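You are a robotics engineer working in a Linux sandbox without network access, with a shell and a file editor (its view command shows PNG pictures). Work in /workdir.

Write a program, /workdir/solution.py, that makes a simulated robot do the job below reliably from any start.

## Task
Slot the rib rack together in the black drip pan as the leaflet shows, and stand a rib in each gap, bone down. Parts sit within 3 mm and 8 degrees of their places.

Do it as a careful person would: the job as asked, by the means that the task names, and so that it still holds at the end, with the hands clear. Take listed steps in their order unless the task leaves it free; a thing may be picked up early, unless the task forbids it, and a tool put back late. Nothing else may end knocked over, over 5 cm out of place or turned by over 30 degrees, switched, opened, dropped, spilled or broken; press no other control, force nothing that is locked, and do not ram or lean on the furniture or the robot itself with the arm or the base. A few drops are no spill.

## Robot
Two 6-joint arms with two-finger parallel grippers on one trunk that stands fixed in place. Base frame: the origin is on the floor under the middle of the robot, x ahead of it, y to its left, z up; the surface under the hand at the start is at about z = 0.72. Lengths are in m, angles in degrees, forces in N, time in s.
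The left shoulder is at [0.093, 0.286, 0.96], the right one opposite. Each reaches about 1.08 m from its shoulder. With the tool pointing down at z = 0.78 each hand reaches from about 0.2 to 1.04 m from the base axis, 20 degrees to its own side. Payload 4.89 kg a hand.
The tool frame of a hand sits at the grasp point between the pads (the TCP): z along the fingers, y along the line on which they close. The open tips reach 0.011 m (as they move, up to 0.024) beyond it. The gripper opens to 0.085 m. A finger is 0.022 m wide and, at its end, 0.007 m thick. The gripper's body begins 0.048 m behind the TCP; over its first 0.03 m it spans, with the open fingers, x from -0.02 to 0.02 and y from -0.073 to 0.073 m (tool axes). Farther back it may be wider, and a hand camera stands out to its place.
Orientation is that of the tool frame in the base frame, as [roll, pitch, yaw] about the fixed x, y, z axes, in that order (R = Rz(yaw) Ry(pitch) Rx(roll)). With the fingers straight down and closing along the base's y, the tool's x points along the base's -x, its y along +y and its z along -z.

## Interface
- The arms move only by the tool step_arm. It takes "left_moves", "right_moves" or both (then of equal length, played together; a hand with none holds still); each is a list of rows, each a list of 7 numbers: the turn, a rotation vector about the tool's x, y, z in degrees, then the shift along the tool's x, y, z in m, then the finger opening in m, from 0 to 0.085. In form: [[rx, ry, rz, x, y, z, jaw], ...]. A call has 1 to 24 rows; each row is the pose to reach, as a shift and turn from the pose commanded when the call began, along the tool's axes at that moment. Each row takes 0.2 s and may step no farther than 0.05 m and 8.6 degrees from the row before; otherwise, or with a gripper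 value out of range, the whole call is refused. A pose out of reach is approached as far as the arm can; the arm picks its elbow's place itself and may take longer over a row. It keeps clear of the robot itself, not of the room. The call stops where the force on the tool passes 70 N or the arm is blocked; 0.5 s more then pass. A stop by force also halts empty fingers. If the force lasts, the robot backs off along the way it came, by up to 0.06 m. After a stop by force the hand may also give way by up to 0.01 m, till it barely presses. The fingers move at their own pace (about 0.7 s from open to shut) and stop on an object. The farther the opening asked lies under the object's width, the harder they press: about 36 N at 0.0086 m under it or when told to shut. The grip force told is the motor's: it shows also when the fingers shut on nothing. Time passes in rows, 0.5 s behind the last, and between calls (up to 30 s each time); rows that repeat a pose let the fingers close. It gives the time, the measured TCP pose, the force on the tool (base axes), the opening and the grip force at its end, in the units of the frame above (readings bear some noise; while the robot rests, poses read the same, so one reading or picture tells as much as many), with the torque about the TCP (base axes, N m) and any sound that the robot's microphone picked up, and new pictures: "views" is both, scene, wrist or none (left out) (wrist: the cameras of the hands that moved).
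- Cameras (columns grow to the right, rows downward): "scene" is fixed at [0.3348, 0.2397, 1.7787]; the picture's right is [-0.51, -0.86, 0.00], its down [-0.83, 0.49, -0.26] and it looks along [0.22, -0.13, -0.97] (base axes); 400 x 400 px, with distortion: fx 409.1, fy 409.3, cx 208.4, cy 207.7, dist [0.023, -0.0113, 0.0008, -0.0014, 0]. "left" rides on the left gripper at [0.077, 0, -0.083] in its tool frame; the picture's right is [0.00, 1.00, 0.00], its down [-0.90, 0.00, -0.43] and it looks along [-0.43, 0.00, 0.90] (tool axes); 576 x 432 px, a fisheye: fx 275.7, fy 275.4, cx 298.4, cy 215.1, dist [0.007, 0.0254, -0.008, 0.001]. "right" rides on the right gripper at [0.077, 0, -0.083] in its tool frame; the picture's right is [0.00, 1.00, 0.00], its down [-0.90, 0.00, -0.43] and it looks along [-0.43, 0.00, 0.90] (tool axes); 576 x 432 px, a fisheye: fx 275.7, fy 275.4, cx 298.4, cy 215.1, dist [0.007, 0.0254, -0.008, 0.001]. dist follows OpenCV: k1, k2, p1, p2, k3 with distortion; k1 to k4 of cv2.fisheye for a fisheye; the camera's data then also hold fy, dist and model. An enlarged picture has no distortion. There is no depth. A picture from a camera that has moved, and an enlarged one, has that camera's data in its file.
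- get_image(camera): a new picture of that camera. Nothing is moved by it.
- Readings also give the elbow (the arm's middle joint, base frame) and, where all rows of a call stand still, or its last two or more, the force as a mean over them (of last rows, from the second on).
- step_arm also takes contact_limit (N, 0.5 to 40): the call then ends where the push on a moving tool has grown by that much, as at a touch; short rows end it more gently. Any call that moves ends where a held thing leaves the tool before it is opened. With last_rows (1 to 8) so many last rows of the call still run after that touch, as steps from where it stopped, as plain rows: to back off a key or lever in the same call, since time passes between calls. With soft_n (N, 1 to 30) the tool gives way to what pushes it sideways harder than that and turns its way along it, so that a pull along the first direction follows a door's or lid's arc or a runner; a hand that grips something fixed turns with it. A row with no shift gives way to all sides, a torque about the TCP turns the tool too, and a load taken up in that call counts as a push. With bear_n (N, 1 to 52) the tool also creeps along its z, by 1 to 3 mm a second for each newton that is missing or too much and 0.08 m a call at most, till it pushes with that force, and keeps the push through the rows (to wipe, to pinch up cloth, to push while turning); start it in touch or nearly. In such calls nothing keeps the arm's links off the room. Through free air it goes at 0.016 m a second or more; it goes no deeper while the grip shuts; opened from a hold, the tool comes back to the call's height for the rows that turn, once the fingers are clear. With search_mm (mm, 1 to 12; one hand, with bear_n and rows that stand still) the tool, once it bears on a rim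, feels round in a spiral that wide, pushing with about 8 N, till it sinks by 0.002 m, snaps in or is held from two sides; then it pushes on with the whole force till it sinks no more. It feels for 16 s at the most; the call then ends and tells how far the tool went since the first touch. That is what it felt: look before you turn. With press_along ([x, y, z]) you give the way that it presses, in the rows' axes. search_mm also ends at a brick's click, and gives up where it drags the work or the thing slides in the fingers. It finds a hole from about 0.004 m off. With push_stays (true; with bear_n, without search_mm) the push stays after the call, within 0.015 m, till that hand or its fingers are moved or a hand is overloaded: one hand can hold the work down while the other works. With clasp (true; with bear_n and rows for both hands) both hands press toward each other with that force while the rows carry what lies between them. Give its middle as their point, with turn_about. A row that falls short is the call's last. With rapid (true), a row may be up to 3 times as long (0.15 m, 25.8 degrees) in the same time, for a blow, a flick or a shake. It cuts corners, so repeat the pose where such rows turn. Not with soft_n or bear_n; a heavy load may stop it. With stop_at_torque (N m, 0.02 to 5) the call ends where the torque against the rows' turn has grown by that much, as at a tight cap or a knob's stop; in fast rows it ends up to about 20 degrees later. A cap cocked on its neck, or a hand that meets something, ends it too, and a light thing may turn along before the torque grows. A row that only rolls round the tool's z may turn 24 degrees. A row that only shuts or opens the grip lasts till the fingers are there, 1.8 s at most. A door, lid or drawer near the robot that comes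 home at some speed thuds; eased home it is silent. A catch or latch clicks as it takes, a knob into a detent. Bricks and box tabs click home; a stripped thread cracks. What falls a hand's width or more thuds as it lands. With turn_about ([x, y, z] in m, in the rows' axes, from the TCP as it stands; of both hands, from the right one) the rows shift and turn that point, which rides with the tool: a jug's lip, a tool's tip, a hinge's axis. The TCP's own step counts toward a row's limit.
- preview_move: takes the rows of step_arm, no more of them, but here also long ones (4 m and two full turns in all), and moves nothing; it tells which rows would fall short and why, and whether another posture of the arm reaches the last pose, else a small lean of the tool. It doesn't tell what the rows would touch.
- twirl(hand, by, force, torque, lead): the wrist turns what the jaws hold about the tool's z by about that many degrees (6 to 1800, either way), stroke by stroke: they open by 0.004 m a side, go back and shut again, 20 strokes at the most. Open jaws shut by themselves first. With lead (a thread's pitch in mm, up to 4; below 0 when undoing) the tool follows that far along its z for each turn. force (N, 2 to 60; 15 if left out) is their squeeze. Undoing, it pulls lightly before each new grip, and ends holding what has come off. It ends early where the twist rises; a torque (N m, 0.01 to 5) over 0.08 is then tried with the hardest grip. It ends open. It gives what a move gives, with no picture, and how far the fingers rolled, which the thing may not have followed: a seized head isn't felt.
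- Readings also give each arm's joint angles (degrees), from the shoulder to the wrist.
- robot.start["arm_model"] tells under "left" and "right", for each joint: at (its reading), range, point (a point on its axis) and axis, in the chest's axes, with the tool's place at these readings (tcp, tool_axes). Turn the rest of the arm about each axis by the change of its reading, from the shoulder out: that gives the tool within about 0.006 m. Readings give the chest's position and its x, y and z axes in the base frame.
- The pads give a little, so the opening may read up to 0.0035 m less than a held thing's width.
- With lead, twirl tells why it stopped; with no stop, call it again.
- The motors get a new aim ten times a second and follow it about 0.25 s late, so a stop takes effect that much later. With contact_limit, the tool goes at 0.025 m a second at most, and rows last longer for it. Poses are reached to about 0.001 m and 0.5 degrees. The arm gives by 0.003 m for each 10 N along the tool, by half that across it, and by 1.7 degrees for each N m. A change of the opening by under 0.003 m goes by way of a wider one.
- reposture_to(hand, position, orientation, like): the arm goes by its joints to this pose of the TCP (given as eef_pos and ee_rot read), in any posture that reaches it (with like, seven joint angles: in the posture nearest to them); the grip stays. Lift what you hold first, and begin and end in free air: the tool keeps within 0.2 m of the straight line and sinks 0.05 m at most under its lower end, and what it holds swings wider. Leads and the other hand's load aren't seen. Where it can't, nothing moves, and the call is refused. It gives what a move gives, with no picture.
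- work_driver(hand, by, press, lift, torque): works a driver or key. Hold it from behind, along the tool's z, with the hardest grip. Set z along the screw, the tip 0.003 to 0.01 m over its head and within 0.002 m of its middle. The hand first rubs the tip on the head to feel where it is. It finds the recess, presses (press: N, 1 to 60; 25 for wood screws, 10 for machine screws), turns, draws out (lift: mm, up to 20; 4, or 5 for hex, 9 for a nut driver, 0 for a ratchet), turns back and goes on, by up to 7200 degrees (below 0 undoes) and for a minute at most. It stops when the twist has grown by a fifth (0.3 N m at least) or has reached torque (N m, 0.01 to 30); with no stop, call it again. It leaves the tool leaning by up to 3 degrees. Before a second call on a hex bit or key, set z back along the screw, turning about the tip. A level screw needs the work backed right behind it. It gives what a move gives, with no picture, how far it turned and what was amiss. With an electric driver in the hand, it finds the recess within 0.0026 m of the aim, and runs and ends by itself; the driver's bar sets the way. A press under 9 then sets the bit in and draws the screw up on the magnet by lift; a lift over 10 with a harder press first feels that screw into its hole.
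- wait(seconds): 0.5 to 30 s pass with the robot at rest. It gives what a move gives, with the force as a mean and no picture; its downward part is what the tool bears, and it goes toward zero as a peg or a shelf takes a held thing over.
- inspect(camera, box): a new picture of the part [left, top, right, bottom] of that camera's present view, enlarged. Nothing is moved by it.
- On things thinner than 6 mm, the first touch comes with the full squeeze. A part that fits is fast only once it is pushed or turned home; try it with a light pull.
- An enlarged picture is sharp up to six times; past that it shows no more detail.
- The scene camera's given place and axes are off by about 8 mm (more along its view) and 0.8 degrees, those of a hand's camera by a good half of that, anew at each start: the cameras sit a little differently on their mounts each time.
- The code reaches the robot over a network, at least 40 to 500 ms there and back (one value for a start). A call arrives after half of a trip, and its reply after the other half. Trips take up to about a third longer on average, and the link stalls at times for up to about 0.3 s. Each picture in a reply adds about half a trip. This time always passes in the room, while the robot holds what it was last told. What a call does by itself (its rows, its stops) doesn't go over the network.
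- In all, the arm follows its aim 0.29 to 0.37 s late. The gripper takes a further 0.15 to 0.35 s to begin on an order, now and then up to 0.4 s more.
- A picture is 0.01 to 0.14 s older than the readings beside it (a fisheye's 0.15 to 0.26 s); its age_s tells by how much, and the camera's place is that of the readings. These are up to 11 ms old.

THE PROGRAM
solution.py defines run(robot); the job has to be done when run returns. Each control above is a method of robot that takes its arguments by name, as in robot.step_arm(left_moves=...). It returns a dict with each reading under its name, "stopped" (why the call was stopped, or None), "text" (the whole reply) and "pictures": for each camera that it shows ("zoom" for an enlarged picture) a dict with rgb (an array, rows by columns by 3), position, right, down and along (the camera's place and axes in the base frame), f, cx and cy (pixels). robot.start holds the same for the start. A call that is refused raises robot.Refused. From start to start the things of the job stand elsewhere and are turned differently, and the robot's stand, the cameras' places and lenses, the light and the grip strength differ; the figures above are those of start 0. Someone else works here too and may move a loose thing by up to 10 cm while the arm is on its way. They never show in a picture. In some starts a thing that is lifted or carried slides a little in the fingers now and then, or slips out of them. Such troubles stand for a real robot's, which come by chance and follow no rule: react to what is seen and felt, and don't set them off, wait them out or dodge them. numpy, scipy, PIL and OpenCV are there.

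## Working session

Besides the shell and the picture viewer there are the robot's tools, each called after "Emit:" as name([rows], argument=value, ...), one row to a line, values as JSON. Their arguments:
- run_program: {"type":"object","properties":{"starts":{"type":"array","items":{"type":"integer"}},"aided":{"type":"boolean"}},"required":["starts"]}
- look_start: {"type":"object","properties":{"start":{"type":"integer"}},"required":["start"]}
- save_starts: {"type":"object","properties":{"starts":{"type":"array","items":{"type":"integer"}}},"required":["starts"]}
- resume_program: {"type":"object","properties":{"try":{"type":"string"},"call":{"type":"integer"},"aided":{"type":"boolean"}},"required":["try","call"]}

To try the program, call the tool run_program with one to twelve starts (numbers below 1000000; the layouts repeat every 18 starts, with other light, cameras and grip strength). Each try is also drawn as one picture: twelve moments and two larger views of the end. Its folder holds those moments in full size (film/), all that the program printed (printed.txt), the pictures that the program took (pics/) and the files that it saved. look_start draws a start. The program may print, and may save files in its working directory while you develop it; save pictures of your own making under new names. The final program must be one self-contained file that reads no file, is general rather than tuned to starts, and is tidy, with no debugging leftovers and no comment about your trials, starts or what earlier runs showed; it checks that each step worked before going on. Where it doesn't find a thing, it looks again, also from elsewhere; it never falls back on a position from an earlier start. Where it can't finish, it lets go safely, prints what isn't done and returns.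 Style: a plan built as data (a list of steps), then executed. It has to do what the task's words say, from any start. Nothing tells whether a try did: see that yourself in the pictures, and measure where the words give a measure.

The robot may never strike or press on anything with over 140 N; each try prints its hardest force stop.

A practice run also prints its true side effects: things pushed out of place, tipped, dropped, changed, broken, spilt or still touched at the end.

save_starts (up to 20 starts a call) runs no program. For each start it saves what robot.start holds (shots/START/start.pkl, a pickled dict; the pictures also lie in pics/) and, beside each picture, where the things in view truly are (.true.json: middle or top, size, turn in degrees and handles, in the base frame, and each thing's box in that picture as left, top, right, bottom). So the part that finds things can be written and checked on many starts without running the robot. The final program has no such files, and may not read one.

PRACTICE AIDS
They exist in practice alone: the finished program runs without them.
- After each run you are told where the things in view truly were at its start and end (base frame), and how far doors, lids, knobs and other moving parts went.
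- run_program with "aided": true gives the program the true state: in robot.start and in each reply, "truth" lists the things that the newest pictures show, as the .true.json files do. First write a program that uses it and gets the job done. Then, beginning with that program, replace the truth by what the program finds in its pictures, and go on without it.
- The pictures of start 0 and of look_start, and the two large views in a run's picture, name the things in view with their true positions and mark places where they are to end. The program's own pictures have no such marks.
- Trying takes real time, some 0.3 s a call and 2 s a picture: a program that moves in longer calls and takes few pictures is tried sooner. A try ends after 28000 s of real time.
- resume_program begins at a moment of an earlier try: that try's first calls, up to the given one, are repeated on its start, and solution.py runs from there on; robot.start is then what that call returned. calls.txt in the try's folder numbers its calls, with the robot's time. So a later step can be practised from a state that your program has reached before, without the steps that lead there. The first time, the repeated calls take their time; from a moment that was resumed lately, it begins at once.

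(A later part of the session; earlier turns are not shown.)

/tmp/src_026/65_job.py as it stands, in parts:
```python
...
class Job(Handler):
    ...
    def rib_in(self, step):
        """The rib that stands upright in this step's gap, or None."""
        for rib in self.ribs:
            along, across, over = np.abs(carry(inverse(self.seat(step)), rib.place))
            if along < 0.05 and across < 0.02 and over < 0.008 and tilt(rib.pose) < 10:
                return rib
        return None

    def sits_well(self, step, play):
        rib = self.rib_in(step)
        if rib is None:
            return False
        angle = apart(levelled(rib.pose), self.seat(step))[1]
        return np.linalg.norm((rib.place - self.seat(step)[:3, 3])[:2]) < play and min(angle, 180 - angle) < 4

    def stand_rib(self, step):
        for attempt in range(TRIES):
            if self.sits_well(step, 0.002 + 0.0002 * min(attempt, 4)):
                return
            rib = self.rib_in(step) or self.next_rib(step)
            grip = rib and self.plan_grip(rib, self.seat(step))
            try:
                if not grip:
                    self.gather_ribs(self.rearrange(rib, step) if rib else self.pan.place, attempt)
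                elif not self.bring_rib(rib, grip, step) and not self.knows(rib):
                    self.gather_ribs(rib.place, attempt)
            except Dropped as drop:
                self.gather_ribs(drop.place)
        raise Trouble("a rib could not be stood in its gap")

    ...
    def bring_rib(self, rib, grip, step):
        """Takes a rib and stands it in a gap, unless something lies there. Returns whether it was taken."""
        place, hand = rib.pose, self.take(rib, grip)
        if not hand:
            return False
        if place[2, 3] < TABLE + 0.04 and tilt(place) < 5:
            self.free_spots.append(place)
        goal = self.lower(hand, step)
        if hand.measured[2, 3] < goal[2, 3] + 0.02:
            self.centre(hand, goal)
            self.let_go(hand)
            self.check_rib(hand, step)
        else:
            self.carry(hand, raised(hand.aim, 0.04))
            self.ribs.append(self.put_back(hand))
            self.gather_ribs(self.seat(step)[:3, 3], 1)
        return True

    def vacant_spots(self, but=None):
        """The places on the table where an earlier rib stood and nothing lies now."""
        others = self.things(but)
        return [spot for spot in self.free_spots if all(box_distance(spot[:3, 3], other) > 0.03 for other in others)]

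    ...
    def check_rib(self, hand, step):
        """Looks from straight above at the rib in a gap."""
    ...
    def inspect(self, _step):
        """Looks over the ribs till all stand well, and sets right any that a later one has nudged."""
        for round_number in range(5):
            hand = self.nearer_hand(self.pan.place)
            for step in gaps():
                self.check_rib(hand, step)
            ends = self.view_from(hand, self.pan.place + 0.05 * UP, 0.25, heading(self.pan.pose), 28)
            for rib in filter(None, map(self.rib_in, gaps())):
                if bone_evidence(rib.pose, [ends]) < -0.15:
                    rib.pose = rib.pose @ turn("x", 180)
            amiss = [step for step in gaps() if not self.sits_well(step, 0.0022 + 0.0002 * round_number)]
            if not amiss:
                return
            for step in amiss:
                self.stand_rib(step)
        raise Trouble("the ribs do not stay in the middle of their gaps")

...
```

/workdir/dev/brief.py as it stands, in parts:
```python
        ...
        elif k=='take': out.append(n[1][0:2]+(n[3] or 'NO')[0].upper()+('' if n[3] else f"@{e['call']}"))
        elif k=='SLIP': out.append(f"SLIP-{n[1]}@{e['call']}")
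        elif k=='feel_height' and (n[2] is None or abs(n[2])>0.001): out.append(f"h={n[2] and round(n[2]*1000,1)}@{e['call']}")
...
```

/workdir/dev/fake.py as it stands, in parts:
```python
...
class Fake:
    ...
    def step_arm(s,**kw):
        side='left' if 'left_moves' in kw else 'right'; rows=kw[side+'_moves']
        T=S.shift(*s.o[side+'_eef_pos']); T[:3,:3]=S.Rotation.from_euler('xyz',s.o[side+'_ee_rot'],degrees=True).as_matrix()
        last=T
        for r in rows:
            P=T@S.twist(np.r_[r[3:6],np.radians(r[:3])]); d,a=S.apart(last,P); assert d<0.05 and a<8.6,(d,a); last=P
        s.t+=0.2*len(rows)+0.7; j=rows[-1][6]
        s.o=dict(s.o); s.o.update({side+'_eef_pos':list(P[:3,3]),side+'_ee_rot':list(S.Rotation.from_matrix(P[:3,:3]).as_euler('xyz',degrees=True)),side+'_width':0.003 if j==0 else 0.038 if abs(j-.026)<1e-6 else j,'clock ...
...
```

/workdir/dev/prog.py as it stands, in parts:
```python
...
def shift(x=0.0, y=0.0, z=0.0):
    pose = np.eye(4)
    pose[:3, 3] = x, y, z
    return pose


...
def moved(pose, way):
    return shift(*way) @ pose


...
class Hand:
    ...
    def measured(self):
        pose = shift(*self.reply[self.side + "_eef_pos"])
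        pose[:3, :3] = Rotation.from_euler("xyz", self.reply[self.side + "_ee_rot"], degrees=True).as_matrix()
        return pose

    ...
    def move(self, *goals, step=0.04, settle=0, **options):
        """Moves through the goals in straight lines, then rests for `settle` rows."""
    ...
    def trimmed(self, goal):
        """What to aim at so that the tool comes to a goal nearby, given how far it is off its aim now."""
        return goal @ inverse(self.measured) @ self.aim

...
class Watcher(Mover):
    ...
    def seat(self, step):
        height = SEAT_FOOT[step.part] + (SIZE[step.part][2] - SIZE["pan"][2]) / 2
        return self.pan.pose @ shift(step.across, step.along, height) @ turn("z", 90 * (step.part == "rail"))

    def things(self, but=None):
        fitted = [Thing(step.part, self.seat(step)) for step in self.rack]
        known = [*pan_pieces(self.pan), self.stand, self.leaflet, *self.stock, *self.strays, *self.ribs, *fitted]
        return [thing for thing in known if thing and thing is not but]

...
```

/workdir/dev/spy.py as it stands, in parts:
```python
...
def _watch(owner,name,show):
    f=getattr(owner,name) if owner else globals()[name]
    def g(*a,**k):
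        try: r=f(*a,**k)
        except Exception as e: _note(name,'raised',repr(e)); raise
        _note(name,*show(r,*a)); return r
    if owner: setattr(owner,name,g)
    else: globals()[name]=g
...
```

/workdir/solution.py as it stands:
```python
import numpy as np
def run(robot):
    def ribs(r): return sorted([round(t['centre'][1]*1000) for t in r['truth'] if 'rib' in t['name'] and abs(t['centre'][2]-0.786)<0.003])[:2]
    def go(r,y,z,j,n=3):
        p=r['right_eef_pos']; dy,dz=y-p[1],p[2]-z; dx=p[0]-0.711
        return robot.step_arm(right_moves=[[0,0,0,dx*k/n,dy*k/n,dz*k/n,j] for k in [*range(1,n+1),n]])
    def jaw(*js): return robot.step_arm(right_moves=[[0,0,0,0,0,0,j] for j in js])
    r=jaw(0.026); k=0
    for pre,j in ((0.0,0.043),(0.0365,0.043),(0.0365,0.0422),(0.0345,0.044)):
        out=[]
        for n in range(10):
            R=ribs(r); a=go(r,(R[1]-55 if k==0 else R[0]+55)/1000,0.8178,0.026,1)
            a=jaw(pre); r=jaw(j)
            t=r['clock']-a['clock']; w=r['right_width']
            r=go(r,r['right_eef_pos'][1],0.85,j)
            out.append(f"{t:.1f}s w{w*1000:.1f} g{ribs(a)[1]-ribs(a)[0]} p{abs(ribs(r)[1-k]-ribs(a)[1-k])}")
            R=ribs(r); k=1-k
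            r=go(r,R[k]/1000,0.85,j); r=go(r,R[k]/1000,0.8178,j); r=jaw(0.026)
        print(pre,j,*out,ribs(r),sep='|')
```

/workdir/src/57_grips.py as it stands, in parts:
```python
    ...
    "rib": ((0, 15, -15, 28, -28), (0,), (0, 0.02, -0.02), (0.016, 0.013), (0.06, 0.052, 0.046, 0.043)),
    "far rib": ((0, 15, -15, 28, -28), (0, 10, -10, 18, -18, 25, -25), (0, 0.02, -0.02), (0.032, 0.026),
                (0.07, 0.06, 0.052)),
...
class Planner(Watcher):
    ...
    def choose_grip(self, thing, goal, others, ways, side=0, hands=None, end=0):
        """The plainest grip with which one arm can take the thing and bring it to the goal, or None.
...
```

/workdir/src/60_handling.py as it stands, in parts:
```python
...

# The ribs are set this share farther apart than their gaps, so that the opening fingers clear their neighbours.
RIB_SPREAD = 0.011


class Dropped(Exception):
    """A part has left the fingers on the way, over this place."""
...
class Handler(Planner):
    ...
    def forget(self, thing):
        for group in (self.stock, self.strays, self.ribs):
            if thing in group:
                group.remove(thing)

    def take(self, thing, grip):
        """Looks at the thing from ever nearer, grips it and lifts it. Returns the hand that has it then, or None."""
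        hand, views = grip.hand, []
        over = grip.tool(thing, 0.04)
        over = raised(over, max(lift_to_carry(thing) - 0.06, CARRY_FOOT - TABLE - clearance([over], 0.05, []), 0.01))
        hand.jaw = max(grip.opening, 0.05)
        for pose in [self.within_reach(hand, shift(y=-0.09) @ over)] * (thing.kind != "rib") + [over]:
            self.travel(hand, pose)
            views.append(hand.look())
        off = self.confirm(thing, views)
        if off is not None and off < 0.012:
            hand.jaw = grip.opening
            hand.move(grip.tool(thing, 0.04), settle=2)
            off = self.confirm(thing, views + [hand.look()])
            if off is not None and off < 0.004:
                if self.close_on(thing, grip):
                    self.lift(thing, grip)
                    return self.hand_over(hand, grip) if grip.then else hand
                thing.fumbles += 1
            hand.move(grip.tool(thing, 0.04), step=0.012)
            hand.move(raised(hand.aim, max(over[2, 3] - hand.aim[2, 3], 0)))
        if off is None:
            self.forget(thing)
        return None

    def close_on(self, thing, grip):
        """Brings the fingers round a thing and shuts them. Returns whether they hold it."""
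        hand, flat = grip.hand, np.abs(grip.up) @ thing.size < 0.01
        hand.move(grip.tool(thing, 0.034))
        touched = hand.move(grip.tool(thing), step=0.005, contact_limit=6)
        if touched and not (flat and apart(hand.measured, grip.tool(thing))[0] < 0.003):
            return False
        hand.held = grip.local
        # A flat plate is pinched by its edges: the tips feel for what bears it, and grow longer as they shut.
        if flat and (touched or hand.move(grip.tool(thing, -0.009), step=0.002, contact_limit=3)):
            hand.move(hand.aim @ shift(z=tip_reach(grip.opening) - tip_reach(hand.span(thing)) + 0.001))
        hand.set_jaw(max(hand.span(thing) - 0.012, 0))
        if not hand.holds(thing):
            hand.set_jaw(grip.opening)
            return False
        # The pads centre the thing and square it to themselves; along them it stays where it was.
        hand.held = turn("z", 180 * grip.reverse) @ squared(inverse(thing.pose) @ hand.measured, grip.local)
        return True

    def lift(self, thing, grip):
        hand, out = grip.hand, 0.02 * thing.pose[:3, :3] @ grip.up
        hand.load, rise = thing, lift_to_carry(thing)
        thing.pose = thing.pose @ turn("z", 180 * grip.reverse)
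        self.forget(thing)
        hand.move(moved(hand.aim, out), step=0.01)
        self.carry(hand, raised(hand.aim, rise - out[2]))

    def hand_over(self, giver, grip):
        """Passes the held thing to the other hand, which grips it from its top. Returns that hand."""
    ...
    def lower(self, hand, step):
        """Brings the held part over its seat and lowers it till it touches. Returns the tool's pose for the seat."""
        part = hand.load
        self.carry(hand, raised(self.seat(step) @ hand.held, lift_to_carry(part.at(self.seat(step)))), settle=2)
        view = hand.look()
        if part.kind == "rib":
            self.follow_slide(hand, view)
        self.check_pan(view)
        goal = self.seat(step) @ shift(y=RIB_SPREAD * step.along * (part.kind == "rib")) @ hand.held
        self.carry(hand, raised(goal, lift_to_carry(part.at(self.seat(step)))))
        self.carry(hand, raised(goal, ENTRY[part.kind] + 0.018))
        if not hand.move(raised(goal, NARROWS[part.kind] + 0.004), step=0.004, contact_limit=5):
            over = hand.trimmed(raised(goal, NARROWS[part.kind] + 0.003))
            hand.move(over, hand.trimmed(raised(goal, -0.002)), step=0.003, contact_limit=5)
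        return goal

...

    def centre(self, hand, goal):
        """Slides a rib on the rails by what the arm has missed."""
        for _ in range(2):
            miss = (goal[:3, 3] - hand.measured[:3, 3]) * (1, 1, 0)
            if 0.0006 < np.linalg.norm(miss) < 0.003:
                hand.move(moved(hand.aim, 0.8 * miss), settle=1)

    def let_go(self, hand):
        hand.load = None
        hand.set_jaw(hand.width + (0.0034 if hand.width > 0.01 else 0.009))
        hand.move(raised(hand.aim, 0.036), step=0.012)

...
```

Emit:
resume_program(try="029_start216", call=316, aided=true)

```text
start 216: the program ran to its end; ended at 1049 s after 289 calls; force stops 0; side effects: rr divider1 is still touched; rr rib2 is still touched; picture: runs/035_start216/film.png
truly, at the start (base frame, m): long slotted rail middle [0.68, 0.251, 0.746], turned 2.0 degrees; long slotted rail middle [0.678, 0.286, 0.746], turned 2.0 degrees; divider plate middle [0.601, 0.318, 0.76], turned 2.0 degrees; divider plate middle [0.753, 0.324, 0.76], turned 2.0 degrees; divider plate middle [0.6, 0.353, 0.76], turned 2.0 degrees; divider plate middle [0.752, 0.359, 0.76], turned 2.0 degrees; divider plate middle [0.598, 0.388, 0.76], turned 2.0 degrees; rubbed beef rib middle [0.6, -0.238, 0.75], turned -92.0 degrees; rubbed beef rib middle [0.67, -0.243, 0.75], turned -97.0 degrees; rubbed beef rib middle [0.74, -0.248, 0.75], turned -93.0 degrees; rubbed beef rib middle [0.809, -0.253, 0.75], turned -96.0 degrees; grooved plate stand middle [0.677, 0.321, 0.73], turned -88.0 degrees; black drip pan middle [0.71, 0.043, 0.732], turned -90.0 degrees; white rib tray middle [0.705, -0.245, 0.727], turned -94.0 degrees; glaze cup middle [0.63, -0.396, 0.735], turned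 -90.0 degrees; slaw cup middle [0.75, -0.396, 0.735], turned -90.0 degrees
truly, at the end (base frame, m): long slotted rail middle [0.745, 0.041, 0.742], turned 90.0 degrees; long slotted rail middle [0.675, 0.041, 0.742], turned 90.0 degrees; divider plate middle [0.71, -0.069, 0.762], turned 0.0 degrees; divider plate middle [0.71, -0.015, 0.762], turned 0.0 degrees; divider plate middle [0.71, 0.041, 0.762], turned 0.0 degrees; divider plate middle [0.71, 0.151, 0.762], turned 0.0 degrees; divider plate middle [0.71, 0.096, 0.762], turned 0.0 degrees; rubbed beef rib middle [0.6, -0.238, 0.75], turned -92.0 degrees; rubbed beef rib middle [0.711, 0.127, 0.786], turned -180.0 degrees; rubbed beef rib middle [0.7, 0.008, 0.786], turned 180.0 degrees; rubbed beef rib middle [0.706, 0.066, 0.786], turned -180.0 degrees; black drip pan middle [0.71, 0.041, 0.732], turned -90.0 degrees; white rib tray middle [0.705, -0.245, 0.727], turned -94.0 degrees; rib rack leaflet middle [1.013, 0.118, 0.853], turned -108.0 degrees; grooved plate stand middle [0.676, 0.325, 0.73], turned -88.0 degrees; slaw cup middle [0.75, -0.396, 0.735], turned -90.0 degrees
mov43|1.5s w43.7 g55 p2|1.5s w43.7 g55 p0|2.0s w43.7 g55 p0|1.6s w43.3 g55 p3|1.6s w43.4 g56 p0|1.5s w43.4 g56 p2|1.6s w43.6 g56 p1|2.5s w43.3 g53 p0|2.5s w43.7 g56 p0|1.5s w43.5 g54 p0|1.5s w43.7 g55 p2|1.6s w43.7 g56 p1|[8, 67]
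one43|1.4s w43.5 g55 p0|1.9s w43.4 g54 p3|1.6s w43.6 g55 p2|1.3s w43.5 g55 p0|1.7s w43.6 g55 p2|1.6s w43.5 g55 p2|1.6s w43.6 g55 p3|1.8s w43.6 g55 p2|1.6s w43.9 g56 p1|1.4s w43.7 g56 p0|2.3s w43.8 g55 p0|1.3s w43.6 g55 p0|[12, 67]
still43|2.0s w43.9 g55 p0|2.2s w43.6 g55 p2|2.3s w43.6 g54 p0|1.9s w43.6 g56 p0|1.8s w43.5 g56 p0|2.2s w43.7 g55 p3|2.0s w43.6 g55 p0|1.8s w43.5 g55 p3|1.8s w43.5 g54 p5|2.9s w43.7 g55 p0|2.0s w43.3 g55 p2|2.2s w43.7 g54 p3|[12, 68]
mov43|2.0s w43.4 g56 p0|1.5s w43.6 g55 p1|2.5s w43.8 g55 p0|2.0s w43.4 g55 p0|2.0s w43.6 g56 p0|1.6s w43.7 g55 p1|2.2s w43.7 g55 p2|2.0s w43.6 g55 p2|1.6s w43.4 g56 p0|1.6s w43.7 g55 p0|2.5s w43.3 g55 p2|1.5s w43.8 g56 p3|[8, 66]
```

```bash
cd /workdir; cp dev/good_028.txt solution.py
```

```text
(no output)
```

```bash
cd /workdir/dev; cat > rel.py <<'EOF'
import numpy as np
def run(robot):
    def ribs(r): return sorted([round(t['centre'][1]*1000) for t in r['truth'] if 'rib' in t['name'] and abs(t['centre'][2]-0.786)<0.003])[:2]
    def go(r,y,z,j,n=3):
        p=r['right_eef_pos']; dy,dz=y-p[1],p[2]-z; dx=p[0]-0.711
        return robot.step_arm(right_moves=[[0,0,0,dx*k/n,dy*k/n,dz*k/n,j] for k in [*range(1,n+1),n]])
    def jaw(*js): return robot.step_arm(right_moves=[[0,0,0,0,0,0,j] for j in js])
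    r=jaw(0.026); k=0
    for pre,j in ((0.0,0.043),(0.0365,0.043),(0.0365,0.0422),(0.0345,0.044)):
        out=[]
        for n in range(10):
            R=ribs(r); a=go(r,(R[1]-55 if k==0 else R[0]+55)/1000,0.8178,0.026,1)
            a=jaw(pre); r=jaw(j)
            t=r['clock']-a['clock']; w=r['right_width']
            r=go(r,r['right_eef_pos'][1],0.85,j)
            out.append(f"{t:.1f}s w{w*1000:.1f} g{ribs(a)[1]-ribs(a)[0]} p{abs(ribs(r)[1-k]-ribs(a)[1-k])}")
            R=ribs(r); k=1-k
            r=go(r,R[k]/1000,0.85,j); r=go(r,R[k]/1000,0.8178,j); r=jaw(0.026)
        print(pre,j,*out,ribs(r),sep='|')
EOF
cp rel.py ../solution.py
```

```text
(no output)
```

Emit:
resume_program(try="029_start216", call=316, aided=true)

```text
start 216: the program ran to its end; ended at 1017 s after 281 calls; force stops 0; side effects: rr rib2 is still touched; picture: runs/036_start216/film.png
truly, at the start (base frame, m): long slotted rail middle [0.68, 0.251, 0.746], turned 2.0 degrees; long slotted rail middle [0.678, 0.286, 0.746], turned 2.0 degrees; divider plate middle [0.601, 0.318, 0.76], turned 2.0 degrees; divider plate middle [0.753, 0.324, 0.76], turned 2.0 degrees; divider plate middle [0.6, 0.353, 0.76], turned 2.0 degrees; divider plate middle [0.752, 0.359, 0.76], turned 2.0 degrees; divider plate middle [0.598, 0.388, 0.76], turned 2.0 degrees; rubbed beef rib middle [0.6, -0.238, 0.75], turned -92.0 degrees; rubbed beef rib middle [0.67, -0.243, 0.75], turned -97.0 degrees; rubbed beef rib middle [0.74, -0.248, 0.75], turned -93.0 degrees; rubbed beef rib middle [0.809, -0.253, 0.75], turned -96.0 degrees; grooved plate stand middle [0.677, 0.321, 0.73], turned -88.0 degrees; black drip pan middle [0.71, 0.043, 0.732], turned -90.0 degrees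; white rib tray middle [0.705, -0.245, 0.727], turned -94.0 degrees; glaze cup middle [0.63, -0.396, 0.735], turned -90.0 degrees; slaw cup middle [0.75, -0.396, 0.735], turned -90.0 degrees
truly, at the end (base frame, m): long slotted rail middle [0.745, 0.041, 0.742], turned 90.0 degrees; long slotted rail middle [0.675, 0.041, 0.742], turned 90.0 degrees; divider plate middle [0.71, -0.069, 0.762], turned 0.0 degrees; divider plate middle [0.71, -0.015, 0.762], turned 0.0 degrees; divider plate middle [0.71, 0.04, 0.762], turned 0.0 degrees; divider plate middle [0.709, 0.151, 0.762], turned 0.0 degrees; divider plate middle [0.71, 0.096, 0.762], turned 0.0 degrees; rubbed beef rib middle [0.6, -0.238, 0.75], turned -92.0 degrees; rubbed beef rib middle [0.711, 0.126, 0.786], turned -180.0 degrees; rubbed beef rib middle [0.704, 0.011, 0.786], turned -180.0 degrees; rubbed beef rib middle [0.7, 0.067, 0.786], turned -180.0 degrees; black drip pan middle [0.71, 0.041, 0.732], turned -90.0 degrees; white rib tray middle [0.705, -0.245, 0.727], turned -94.0 degrees; rib rack leaflet middle [1.013, 0.118, 0.853], turned -108.0 degrees; grooved plate stand middle [0.676, 0.325, 0.73], turned -88.0 degrees; slaw cup middle [0.75, -0.396, 0.735], turned -90.0 degrees
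0.0|0.043|1.9s w43.4 g55 p2|1.8s w43.6 g56 p0|1.2s w43.8 g56 p0|1.8s w43.5 g56 p2|1.4s w43.6 g55 p0|1.6s w43.8 g54 p2|2.1s w43.5 g56 p0|1.8s w43.6 g55 p0|1.4s w43.7 g55 p0|2.0s w43.5 g55 p0|[14, 67]
0.0365|0.043|1.4s w42.8 g54 p0|1.4s w42.9 g55 p0|1.8s w42.7 g55 p3|2.1s w42.8 g55 p1|1.6s w42.5 g55 p0|1.4s w42.6 g55 p1|1.3s w42.6 g55 p0|1.4s w43.0 g54 p0|1.4s w42.8 g54 p0|1.8s w42.8 g55 p2|[10, 68]
0.0365|0.0422|1.9s w42.0 g55 p2|1.8s w42.1 g55 p2|1.4s w41.9 g55 p0|1.3s w41.9 g55 p0|1.6s w41.8 g55 p2|1.8s w42.1 g55 p2|1.4s w42.2 g55 p0|1.2s w41.9 g55 p0|1.9s w41.9 g56 p0|1.3s w41.9 g55 p0|[10, 67]
0.0345|0.044|1.6s w43.6 g55 p2|1.8s w43.8 g56 p3|1.4s w43.5 g56 p1|1.9s w43.5 g56 p0|1.6s w43.7 g56 p0|1.4s w43.5 g56 p0|1.3s w43.5 g55 p0|1.4s w43.3 g54 p0|1.4s w43.7 g54 p3|1.4s w43.5 g55 p0|[11, 67]
```

```bash
cd /workdir; cp dev/good_028.txt solution.py
```

```text
(no output)
```

```bash
cd /workdir/dev; cat > rel.py <<'EOF'
import numpy as np
def run(robot):
    def ribs(r): return sorted([(round(t['centre'][1]*1000),round(t['centre'][0]*1000)) for t in r['truth'] if 'rib' in t['name'] and abs(t['centre'][2]-0.786)<0.003])[:2]
    def go(r,x,y,z,j,n=3):
        p=r['right_eef_pos']; dy,dz=y-p[1],p[2]-z; dx=p[0]-x
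        return robot.step_arm(right_moves=[[0,0,0,dx*k/n,dy*k/n,dz*k/n,j] for k in [*range(1,n+1),n]])
    def jaw(*js): return robot.step_arm(right_moves=[[0,0,0,0,0,0,j] for j in js])
    r=jaw(0.043); r=go(r,0.711,r['right_eef_pos'][1],0.85,0.043); k=0
    for depth in (0.009,0.011,0.013):
        out=[]; z=0.8178+0.016-depth
        for n in range(8):
            R=ribs(r); r=go(r,0.711,R[k][0]/1000,0.85,0.043); r=go(r,0.711,R[k][0]/1000,z,0.043); r=jaw(0.026); w=r['right_width']; f=r['right_force'][2]
            dx=0.710-R[k][1]/1000+0.002*(-1)**(n//2); p=r['right_eef_pos']
            a=go(r,p[0]+dx,(R[1][0]-55 if k==0 else R[0][0]+55)/1000,p[2],0.026,1)
            r=jaw(0.0395); r=go(r,r['right_eef_pos'][0],r['right_eef_pos'][1],0.85,0.0395); A,B=ribs(a),ribs(r)
            out.append(f"d{(0.8338-a['right_eef_pos'][2])*1000:.1f} w{w*1000:.1f} f{f} g{A[1][0]-A[0][0]} p{abs(B[1-k][0]-A[1-k][0])} x{(a['right_eef_pos'][0]-p[0])*1000:.1f}/{B[k][1]-R[k][1]}")
            k=1-k
        print(depth,*out,ribs(r),sep='|')
EOF
cp rel.py ../solution.py
```

```text
(no output)
```

Emit:
resume_program(try="029_start216", call=316, aided=true)

```text
start 216: the program ran to its end; ended at 820 s after 146 calls; force stops 0; side effects: none; picture: runs/037_start216/film.png
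truly, at the start (base frame, m): long slotted rail middle [0.68, 0.251, 0.746], turned 2.0 degrees; long slotted rail middle [0.678, 0.286, 0.746], turned 2.0 degrees; divider plate middle [0.601, 0.318, 0.76], turned 2.0 degrees; divider plate middle [0.753, 0.324, 0.76], turned 2.0 degrees; divider plate middle [0.6, 0.353, 0.76], turned 2.0 degrees; divider plate middle [0.752, 0.359, 0.76], turned 2.0 degrees; divider plate middle [0.598, 0.388, 0.76], turned 2.0 degrees; rubbed beef rib middle [0.6, -0.238, 0.75], turned -92.0 degrees; rubbed beef rib middle [0.67, -0.243, 0.75], turned -97.0 degrees; rubbed beef rib middle [0.74, -0.248, 0.75], turned -93.0 degrees; rubbed beef rib middle [0.809, -0.253, 0.75], turned -96.0 degrees; grooved plate stand middle [0.677, 0.321, 0.73], turned -88.0 degrees; black drip pan middle [0.71, 0.043, 0.732], turned -90.0 degrees; white rib tray middle [0.705, -0.245, 0.727], turned -94.0 degrees; glaze cup middle [0.63, -0.396, 0.735], turned -90.0 degrees; slaw cup middle [0.75, -0.396, 0.735], turned -90.0 degrees
truly, at the end (base frame, m): long slotted rail middle [0.745, 0.041, 0.742], turned 90.0 degrees; long slotted rail middle [0.675, 0.041, 0.742], turned 90.0 degrees; divider plate middle [0.71, -0.069, 0.762], turned 0.0 degrees; divider plate middle [0.71, -0.015, 0.762], turned 0.0 degrees; divider plate middle [0.71, 0.04, 0.762], turned 0.0 degrees; divider plate middle [0.71, 0.151, 0.762], turned 0.0 degrees; divider plate middle [0.71, 0.095, 0.762], turned 0.0 degrees; rubbed beef rib middle [0.6, -0.238, 0.75], turned -92.0 degrees; rubbed beef rib middle [0.711, 0.128, 0.786], turned 180.0 degrees; rubbed beef rib middle [0.708, 0.014, 0.786], turned -180.0 degrees; rubbed beef rib middle [0.708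, 0.069, 0.786], turned 180.0 degrees; black drip pan middle [0.71, 0.041, 0.732], turned -90.0 degrees; grooved plate stand middle [0.676, 0.325, 0.73], turned -88.0 degrees; rib rack leaflet middle [1.013, 0.118, 0.853], turned -108.0 degrees; white rib tray middle [0.705, -0.245, 0.727], turned -94.0 degrees
0.009|d8.8 w38.0 f-0.3 g56 p0 x2.1/2|d8.4 w38.0 f0.7 g55 p0 x0.7/0|d8.8 w38.1 f0.7 g55 p0 x-3.2/-3|d7.4 w37.6 f0.9 g54 p0 x-2.9/-2|d9.3 w38.2 f-0.1 g54 p0 x2.6/3|d7.5 w37.6 f1.1 g54 p0 x3.3/2|d8.6 w37.9 f-0.2 g54 p0 x-3.7/-3|d10.4 w37.8 f0.3 g56 p0 x-1.4/-1|[(17, 709), (73, 710)]
0.011|d11.6 w38.3 f0.4 g55 p0 x1.6/1|d11.1 w38.0 f0.5 g54 p0 x1.8/1|d11.7 w38.1 f0.9 g56 p0 x-2.6/-2|d10.7 w37.6 f1.0 g56 p0 x-3.1/-2|d8.5 w37.9 f0.0 g54 p0 x3.9/4|d9.3 w38.1 f-0.1 g54 p0 x2.8/1|d14.1 w37.8 f0.6 g55 p1 x-4.4/-4|d9.8 w37.9 f0.7 g54 p1 x-2.1/-2|[(16, 708), (71, 708)]
0.013|d12.8 w38.0 f0.6 g55 p0 x4.1/4|d12.6 w37.9 f0.1 g55 p0 x3.1/4|d12.2 w38.0 f1.2 g55 p2 x-3.3/-3|d11.2 w38.1 f-0.4 g55 p1 x-4.2/-4|d11.7 w37.8 f0.8 g55 p0 x2.3/2|d11.4 w37.9 f0.4 g55 p1 x3.1/2|d12.7 w38.1 f1.6 g56 p0 x-3.0/-3|d12.5 w37.9 f0.1 g54 p1 x-2.0/-2|[(14, 708), (69, 708)]
```

```bash
cd /workdir; cp dev/good_028.txt solution.py
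```

```text
(no output)
```

```bash
cd /workdir; cp -r src /tmp/src_028; python3 - <<'EOF'
def sub(f,a,b):
    s=open(f).read(); assert s.count(a)==1,(f,a,s.count(a)); open(f,'w').write(s.replace(a,b))
H='src/60_handling.py'; J='src/65_job.py'
sub(H,'''# The ribs are set this share farther apart than their gaps, so that the opening fingers clear their neighbours.
RIB_SPREAD = 0.011


''','')
sub(H,'''        goal = self.seat(step) @ shift(y=RIB_SPREAD * step.along * (part.kind == "rib")) @ hand.held
''','''        goal = self.seat(step) @ hand.held
''')
sub(H,'''        """Looks at the thing from ever nearer, grips it and lifts it. Returns the hand that has it then, or None."""
        hand, views = grip.hand, []
''','''        """Grips a thing and lifts it. Returns the hand that has it then, or None."""
        if not self.get_hold(thing, grip):
            return None
        self.lift(thing, grip)
        return self.hand_over(grip.hand, grip) if grip.then else grip.hand

    def get_hold(self, thing, grip):
        """Looks at a thing from ever nearer and grips it. Returns whether the hand holds it."""
        hand, views = grip.hand, []
''')
sub(H,'''                    self.lift(thing, grip)
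                    return self.hand_over(hand, grip) if grip.then else hand
''','''                    return True
''')
sub(H,'''            self.forget(thing)
        return None

    def close_on''','''            self.forget(thing)
        return False

    def close_on''')
sub('src/57_grips.py','''    "far rib":''','''    "placed rib": ((0, 15, -15, 28, -28), (0,), (0, 0.02, -0.02), (0.01,), (0.05, 0.046, 0.043)),
    "far rib":''')
sub(J,'''            if self.sits_well(step, 0.002 + 0.0002 * min(attempt, 4)):
                return
''','''            if self.sits_well(step, 0.0015 + 0.0002 * min(attempt, 6)):
                return
            if self.sits_well(step, 0.007) and self.adjust_rib(self.rib_in(step), step):
                continue
''')
sub(J,'''    def vacant_spots(''','''    def adjust_rib(self, rib, step):
        """Slides a rib on the rails to the middle of its gap. Returns whether it could be gripped.

        It is held by its very top, where the opening fingers cannot nudge its neighbours.
        """
        grip = not rib.fumbles and self.choose_grip(rib, self.seat(step), self.things(but=rib), "placed rib")
        if not grip or not self.get_hold(rib, grip):
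            return False
        hand, goal = grip.hand, self.seat(step) @ grip.hand.held
        goal[2, 3] = hand.measured[2, 3]
        hand.move(hand.trimmed(goal), step=0.003, settle=1)
        self.leave_rib(hand, goal, step)
        return True

    def leave_rib(self, hand, goal, step):
        """Slides a rib on the rails by what the arm has missed, lets go and looks at it."""
        for _ in range(2):
            miss = (goal[:3, 3] - hand.measured[:3, 3]) * (1, 1, 0)
            if 0.0006 < np.linalg.norm(miss) < 0.003:
                hand.move(moved(hand.aim, 0.8 * miss), settle=1)
        self.let_go(hand)
        self.check_rib(hand, step)

    def vacant_spots(''')
sub(J,'''            self.centre(hand, goal)
            self.let_go(hand)
            self.check_rib(hand, step)
''','''            self.leave_rib(hand, goal, step)
''')
sub(H,'''    def centre(self, hand, goal):
        """Slides a rib on the rails by what the arm has missed."""
        for _ in range(2):
            miss = (goal[:3, 3] - hand.measured[:3, 3]) * (1, 1, 0)
            if 0.0006 < np.linalg.norm(miss) < 0.003:
                hand.move(moved(hand.aim, 0.8 * miss), settle=1)

''','')
sub(J,'0.0022 + 0.0002 * round_number','0.0017 + 0.0003 * round_number')
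s=open('dev/spy.py').read()
s+="_watch(Job,'adjust_rib',lambda r,s,rib,st:(st.name,r))\n"
open('dev/spy.py','w').write(s)
s=open('dev/brief.py').read()
s=s.replace("        elif k=='SLIP'","        elif k=='adjust_rib': out.append('adj'+n[1][-1]+('' if n[2] else f\"NO@{e['call']}\"))\n        elif k=='SLIP'")
open('dev/brief.py','w').write(s)
EOF
sed -n 1,50p src/60_handling.py; python3 dev/build.py spy
```

```text
# ---------------------------------------------------------------- taking and setting down

class Dropped(Exception):
    """A part has left the fingers on the way, over this place."""

    def __init__(self, place):
        super().__init__()
        self.place = place


class Handler(Planner):
    """Takes, carries and sets down the parts. A hand's `held` is its tool in the frame of its `load`."""

    def knows(self, thing):
        return thing in self.stock + self.strays + self.ribs

    def forget(self, thing):
        for group in (self.stock, self.strays, self.ribs):
            if thing in group:
                group.remove(thing)

    def take(self, thing, grip):
        """Grips a thing and lifts it. Returns the hand that has it then, or None."""
        if not self.get_hold(thing, grip):
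            return None
        self.lift(thing, grip)
        return self.hand_over(grip.hand, grip) if grip.then else grip.hand

    def get_hold(self, thing, grip):
        """Looks at a thing from ever nearer and grips it. Returns whether the hand holds it."""
        hand, views = grip.hand, []
        over = grip.tool(thing, 0.04)
        over = raised(over, max(lift_to_carry(thing) - 0.06, CARRY_FOOT - TABLE - clearance([over], 0.05, []), 0.01))
        hand.jaw = max(grip.opening, 0.05)
        for pose in [self.within_reach(hand, shift(y=-0.09) @ over)] * (thing.kind != "rib") + [over]:
            self.travel(hand, pose)
            views.append(hand.look())
        off = self.confirm(thing, views)
        if off is not None and off < 0.012:
            hand.jaw = grip.opening
            hand.move(grip.tool(thing, 0.04), settle=2)
            off = self.confirm(thing, views + [hand.look()])
            if off is not None and off < 0.004:
                if self.close_on(thing, grip):
                    return True
                thing.fumbles += 1
            hand.move(grip.tool(thing, 0.04), step=0.012)
            hand.move(raised(hand.aim, max(over[2, 3] - hand.aim[2, 3], 0)))
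        if off is None:
            self.forget(thing)
2173 lines
```

```bash
cd /workdir; ls; ls dev; ls tries 2>/dev/null | tail -5; wc -l src/*.py solution.py
```

```text
dev
pics
runs
shots
solution.py
src
start0
tab.py
a1.py
a2.py
acc.py
base.py
brief.py
build.py
cases.py
collect.py
drops.py
ds.py
e1.py
e10.py
e11.py
e12.py
e13.py
e14.py
e15.py
e2.py
e3.py
e4.py
e5.py
e6.py
e7.py
e8.py
e9.py
ends.py
ev.py
fake.py
fb.py
good_027.txt
good_028.txt
lg.py
mini.py
mont.py
off.py
off2.py
off3.py
offline.py
pl.py
prog.py
rand.py
randmix.py
randplate.py
randrib.py
rb.py
reach.py
rel.py
shrub.py
slip.py
spy.py
stub.py
t.py
t2.py
    68 src/00_head.py
   112 src/10_geometry.py
   128 src/20_camera.py
   150 src/30_arm.py
    70 src/40_calibration.py
   146 src/41_fitting.py
    56 src/42_pan.py
    90 src/43_plates.py
   124 src/44_ribs.py
   176 src/45_fallen.py
   105 src/50_moves.py
   202 src/55_looking.py
   203 src/57_grips.py
   192 src/60_handling.py
   230 src/65_job.py
    37 src/70_plan.py
  2172 solution.py
  4261 total
```

```bash
cd /workdir; diff -r /tmp/src_028 src | head -300
```

```text
diff -r /tmp/src_028/57_grips.py src/57_grips.py
7a8
>     "placed rib": ((0, 15, -15, 28, -28), (0,), (0, 0.02, -0.02), (0.01,), (0.05, 0.046, 0.043)),
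diff -r /tmp/src_028/60_handling.py src/60_handling.py
3,6d2
< # The ribs are set this share farther apart than their gaps, so that the opening fingers clear their neighbours.
< RIB_SPREAD = 0.011
< 
< 
27c23,30
<         """Looks at the thing from ever nearer, grips it and lifts it. Returns the hand that has it then, or None."""
---
>         """Grips a thing and lifts it. Returns the hand that has it then, or None."""
>         if not self.get_hold(thing, grip):
>             return None
>         self.lift(thing, grip)
>         return self.hand_over(grip.hand, grip) if grip.then else grip.hand
> 
>     def get_hold(self, thing, grip):
>         """Looks at a thing from ever nearer and grips it. Returns whether the hand holds it."""
42,43c45
<                     self.lift(thing, grip)
<                     return self.hand_over(hand, grip) if grip.then else hand
---
>                     return True
49c51
<         return None
---
>         return False
125c127
<         goal = self.seat(step) @ shift(y=RIB_SPREAD * step.along * (part.kind == "rib")) @ hand.held
---
>         goal = self.seat(step) @ hand.held
147,153d148
< 
<     def centre(self, hand, goal):
<         """Slides a rib on the rails by what the arm has missed."""
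<         for _ in range(2):
<             miss = (goal[:3, 3] - hand.measured[:3, 3]) * (1, 1, 0)
<             if 0.0006 < np.linalg.norm(miss) < 0.003:
<                 hand.move(moved(hand.aim, 0.8 * miss), settle=1)
diff -r /tmp/src_028/65_job.py src/65_job.py
85c85
<             if self.sits_well(step, 0.002 + 0.0002 * min(attempt, 4)):
---
>             if self.sits_well(step, 0.0015 + 0.0002 * min(attempt, 6)):
86a87,88
>             if self.sits_well(step, 0.007) and self.adjust_rib(self.rib_in(step), step):
>                 continue
116,118c118
<             self.centre(hand, goal)
<             self.let_go(hand)
<             self.check_rib(hand, step)
---
>             self.leave_rib(hand, goal, step)
124a125,147
>     def adjust_rib(self, rib, step):
>         """Slides a rib on the rails to the middle of its gap. Returns whether it could be gripped.
> 
>         It is held by its very top, where the opening fingers cannot nudge its neighbours.
>         """
>         grip = not rib.fumbles and self.choose_grip(rib, self.seat(step), self.things(but=rib), "placed rib")
>         if not grip or not self.get_hold(rib, grip):
>             return False
>         hand, goal = grip.hand, self.seat(step) @ grip.hand.held
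>         goal[2, 3] = hand.measured[2, 3]
>         hand.move(hand.trimmed(goal), step=0.003, settle=1)
>         self.leave_rib(hand, goal, step)
>         return True
> 
>     def leave_rib(self, hand, goal, step):
>         """Slides a rib on the rails by what the arm has missed, lets go and looks at it."""
>         for _ in range(2):
>             miss = (goal[:3, 3] - hand.measured[:3, 3]) * (1, 1, 0)
>             if 0.0006 < np.linalg.norm(miss) < 0.003:
>                 hand.move(moved(hand.aim, 0.8 * miss), settle=1)
>         self.let_go(hand)
>         self.check_rib(hand, step)
> 
192c215
<             amiss = [step for step in gaps() if not self.sits_well(step, 0.0022 + 0.0002 * round_number)]
---
>             amiss = [step for step in gaps() if not self.sits_well(step, 0.0017 + 0.0003 * round_number)]
```

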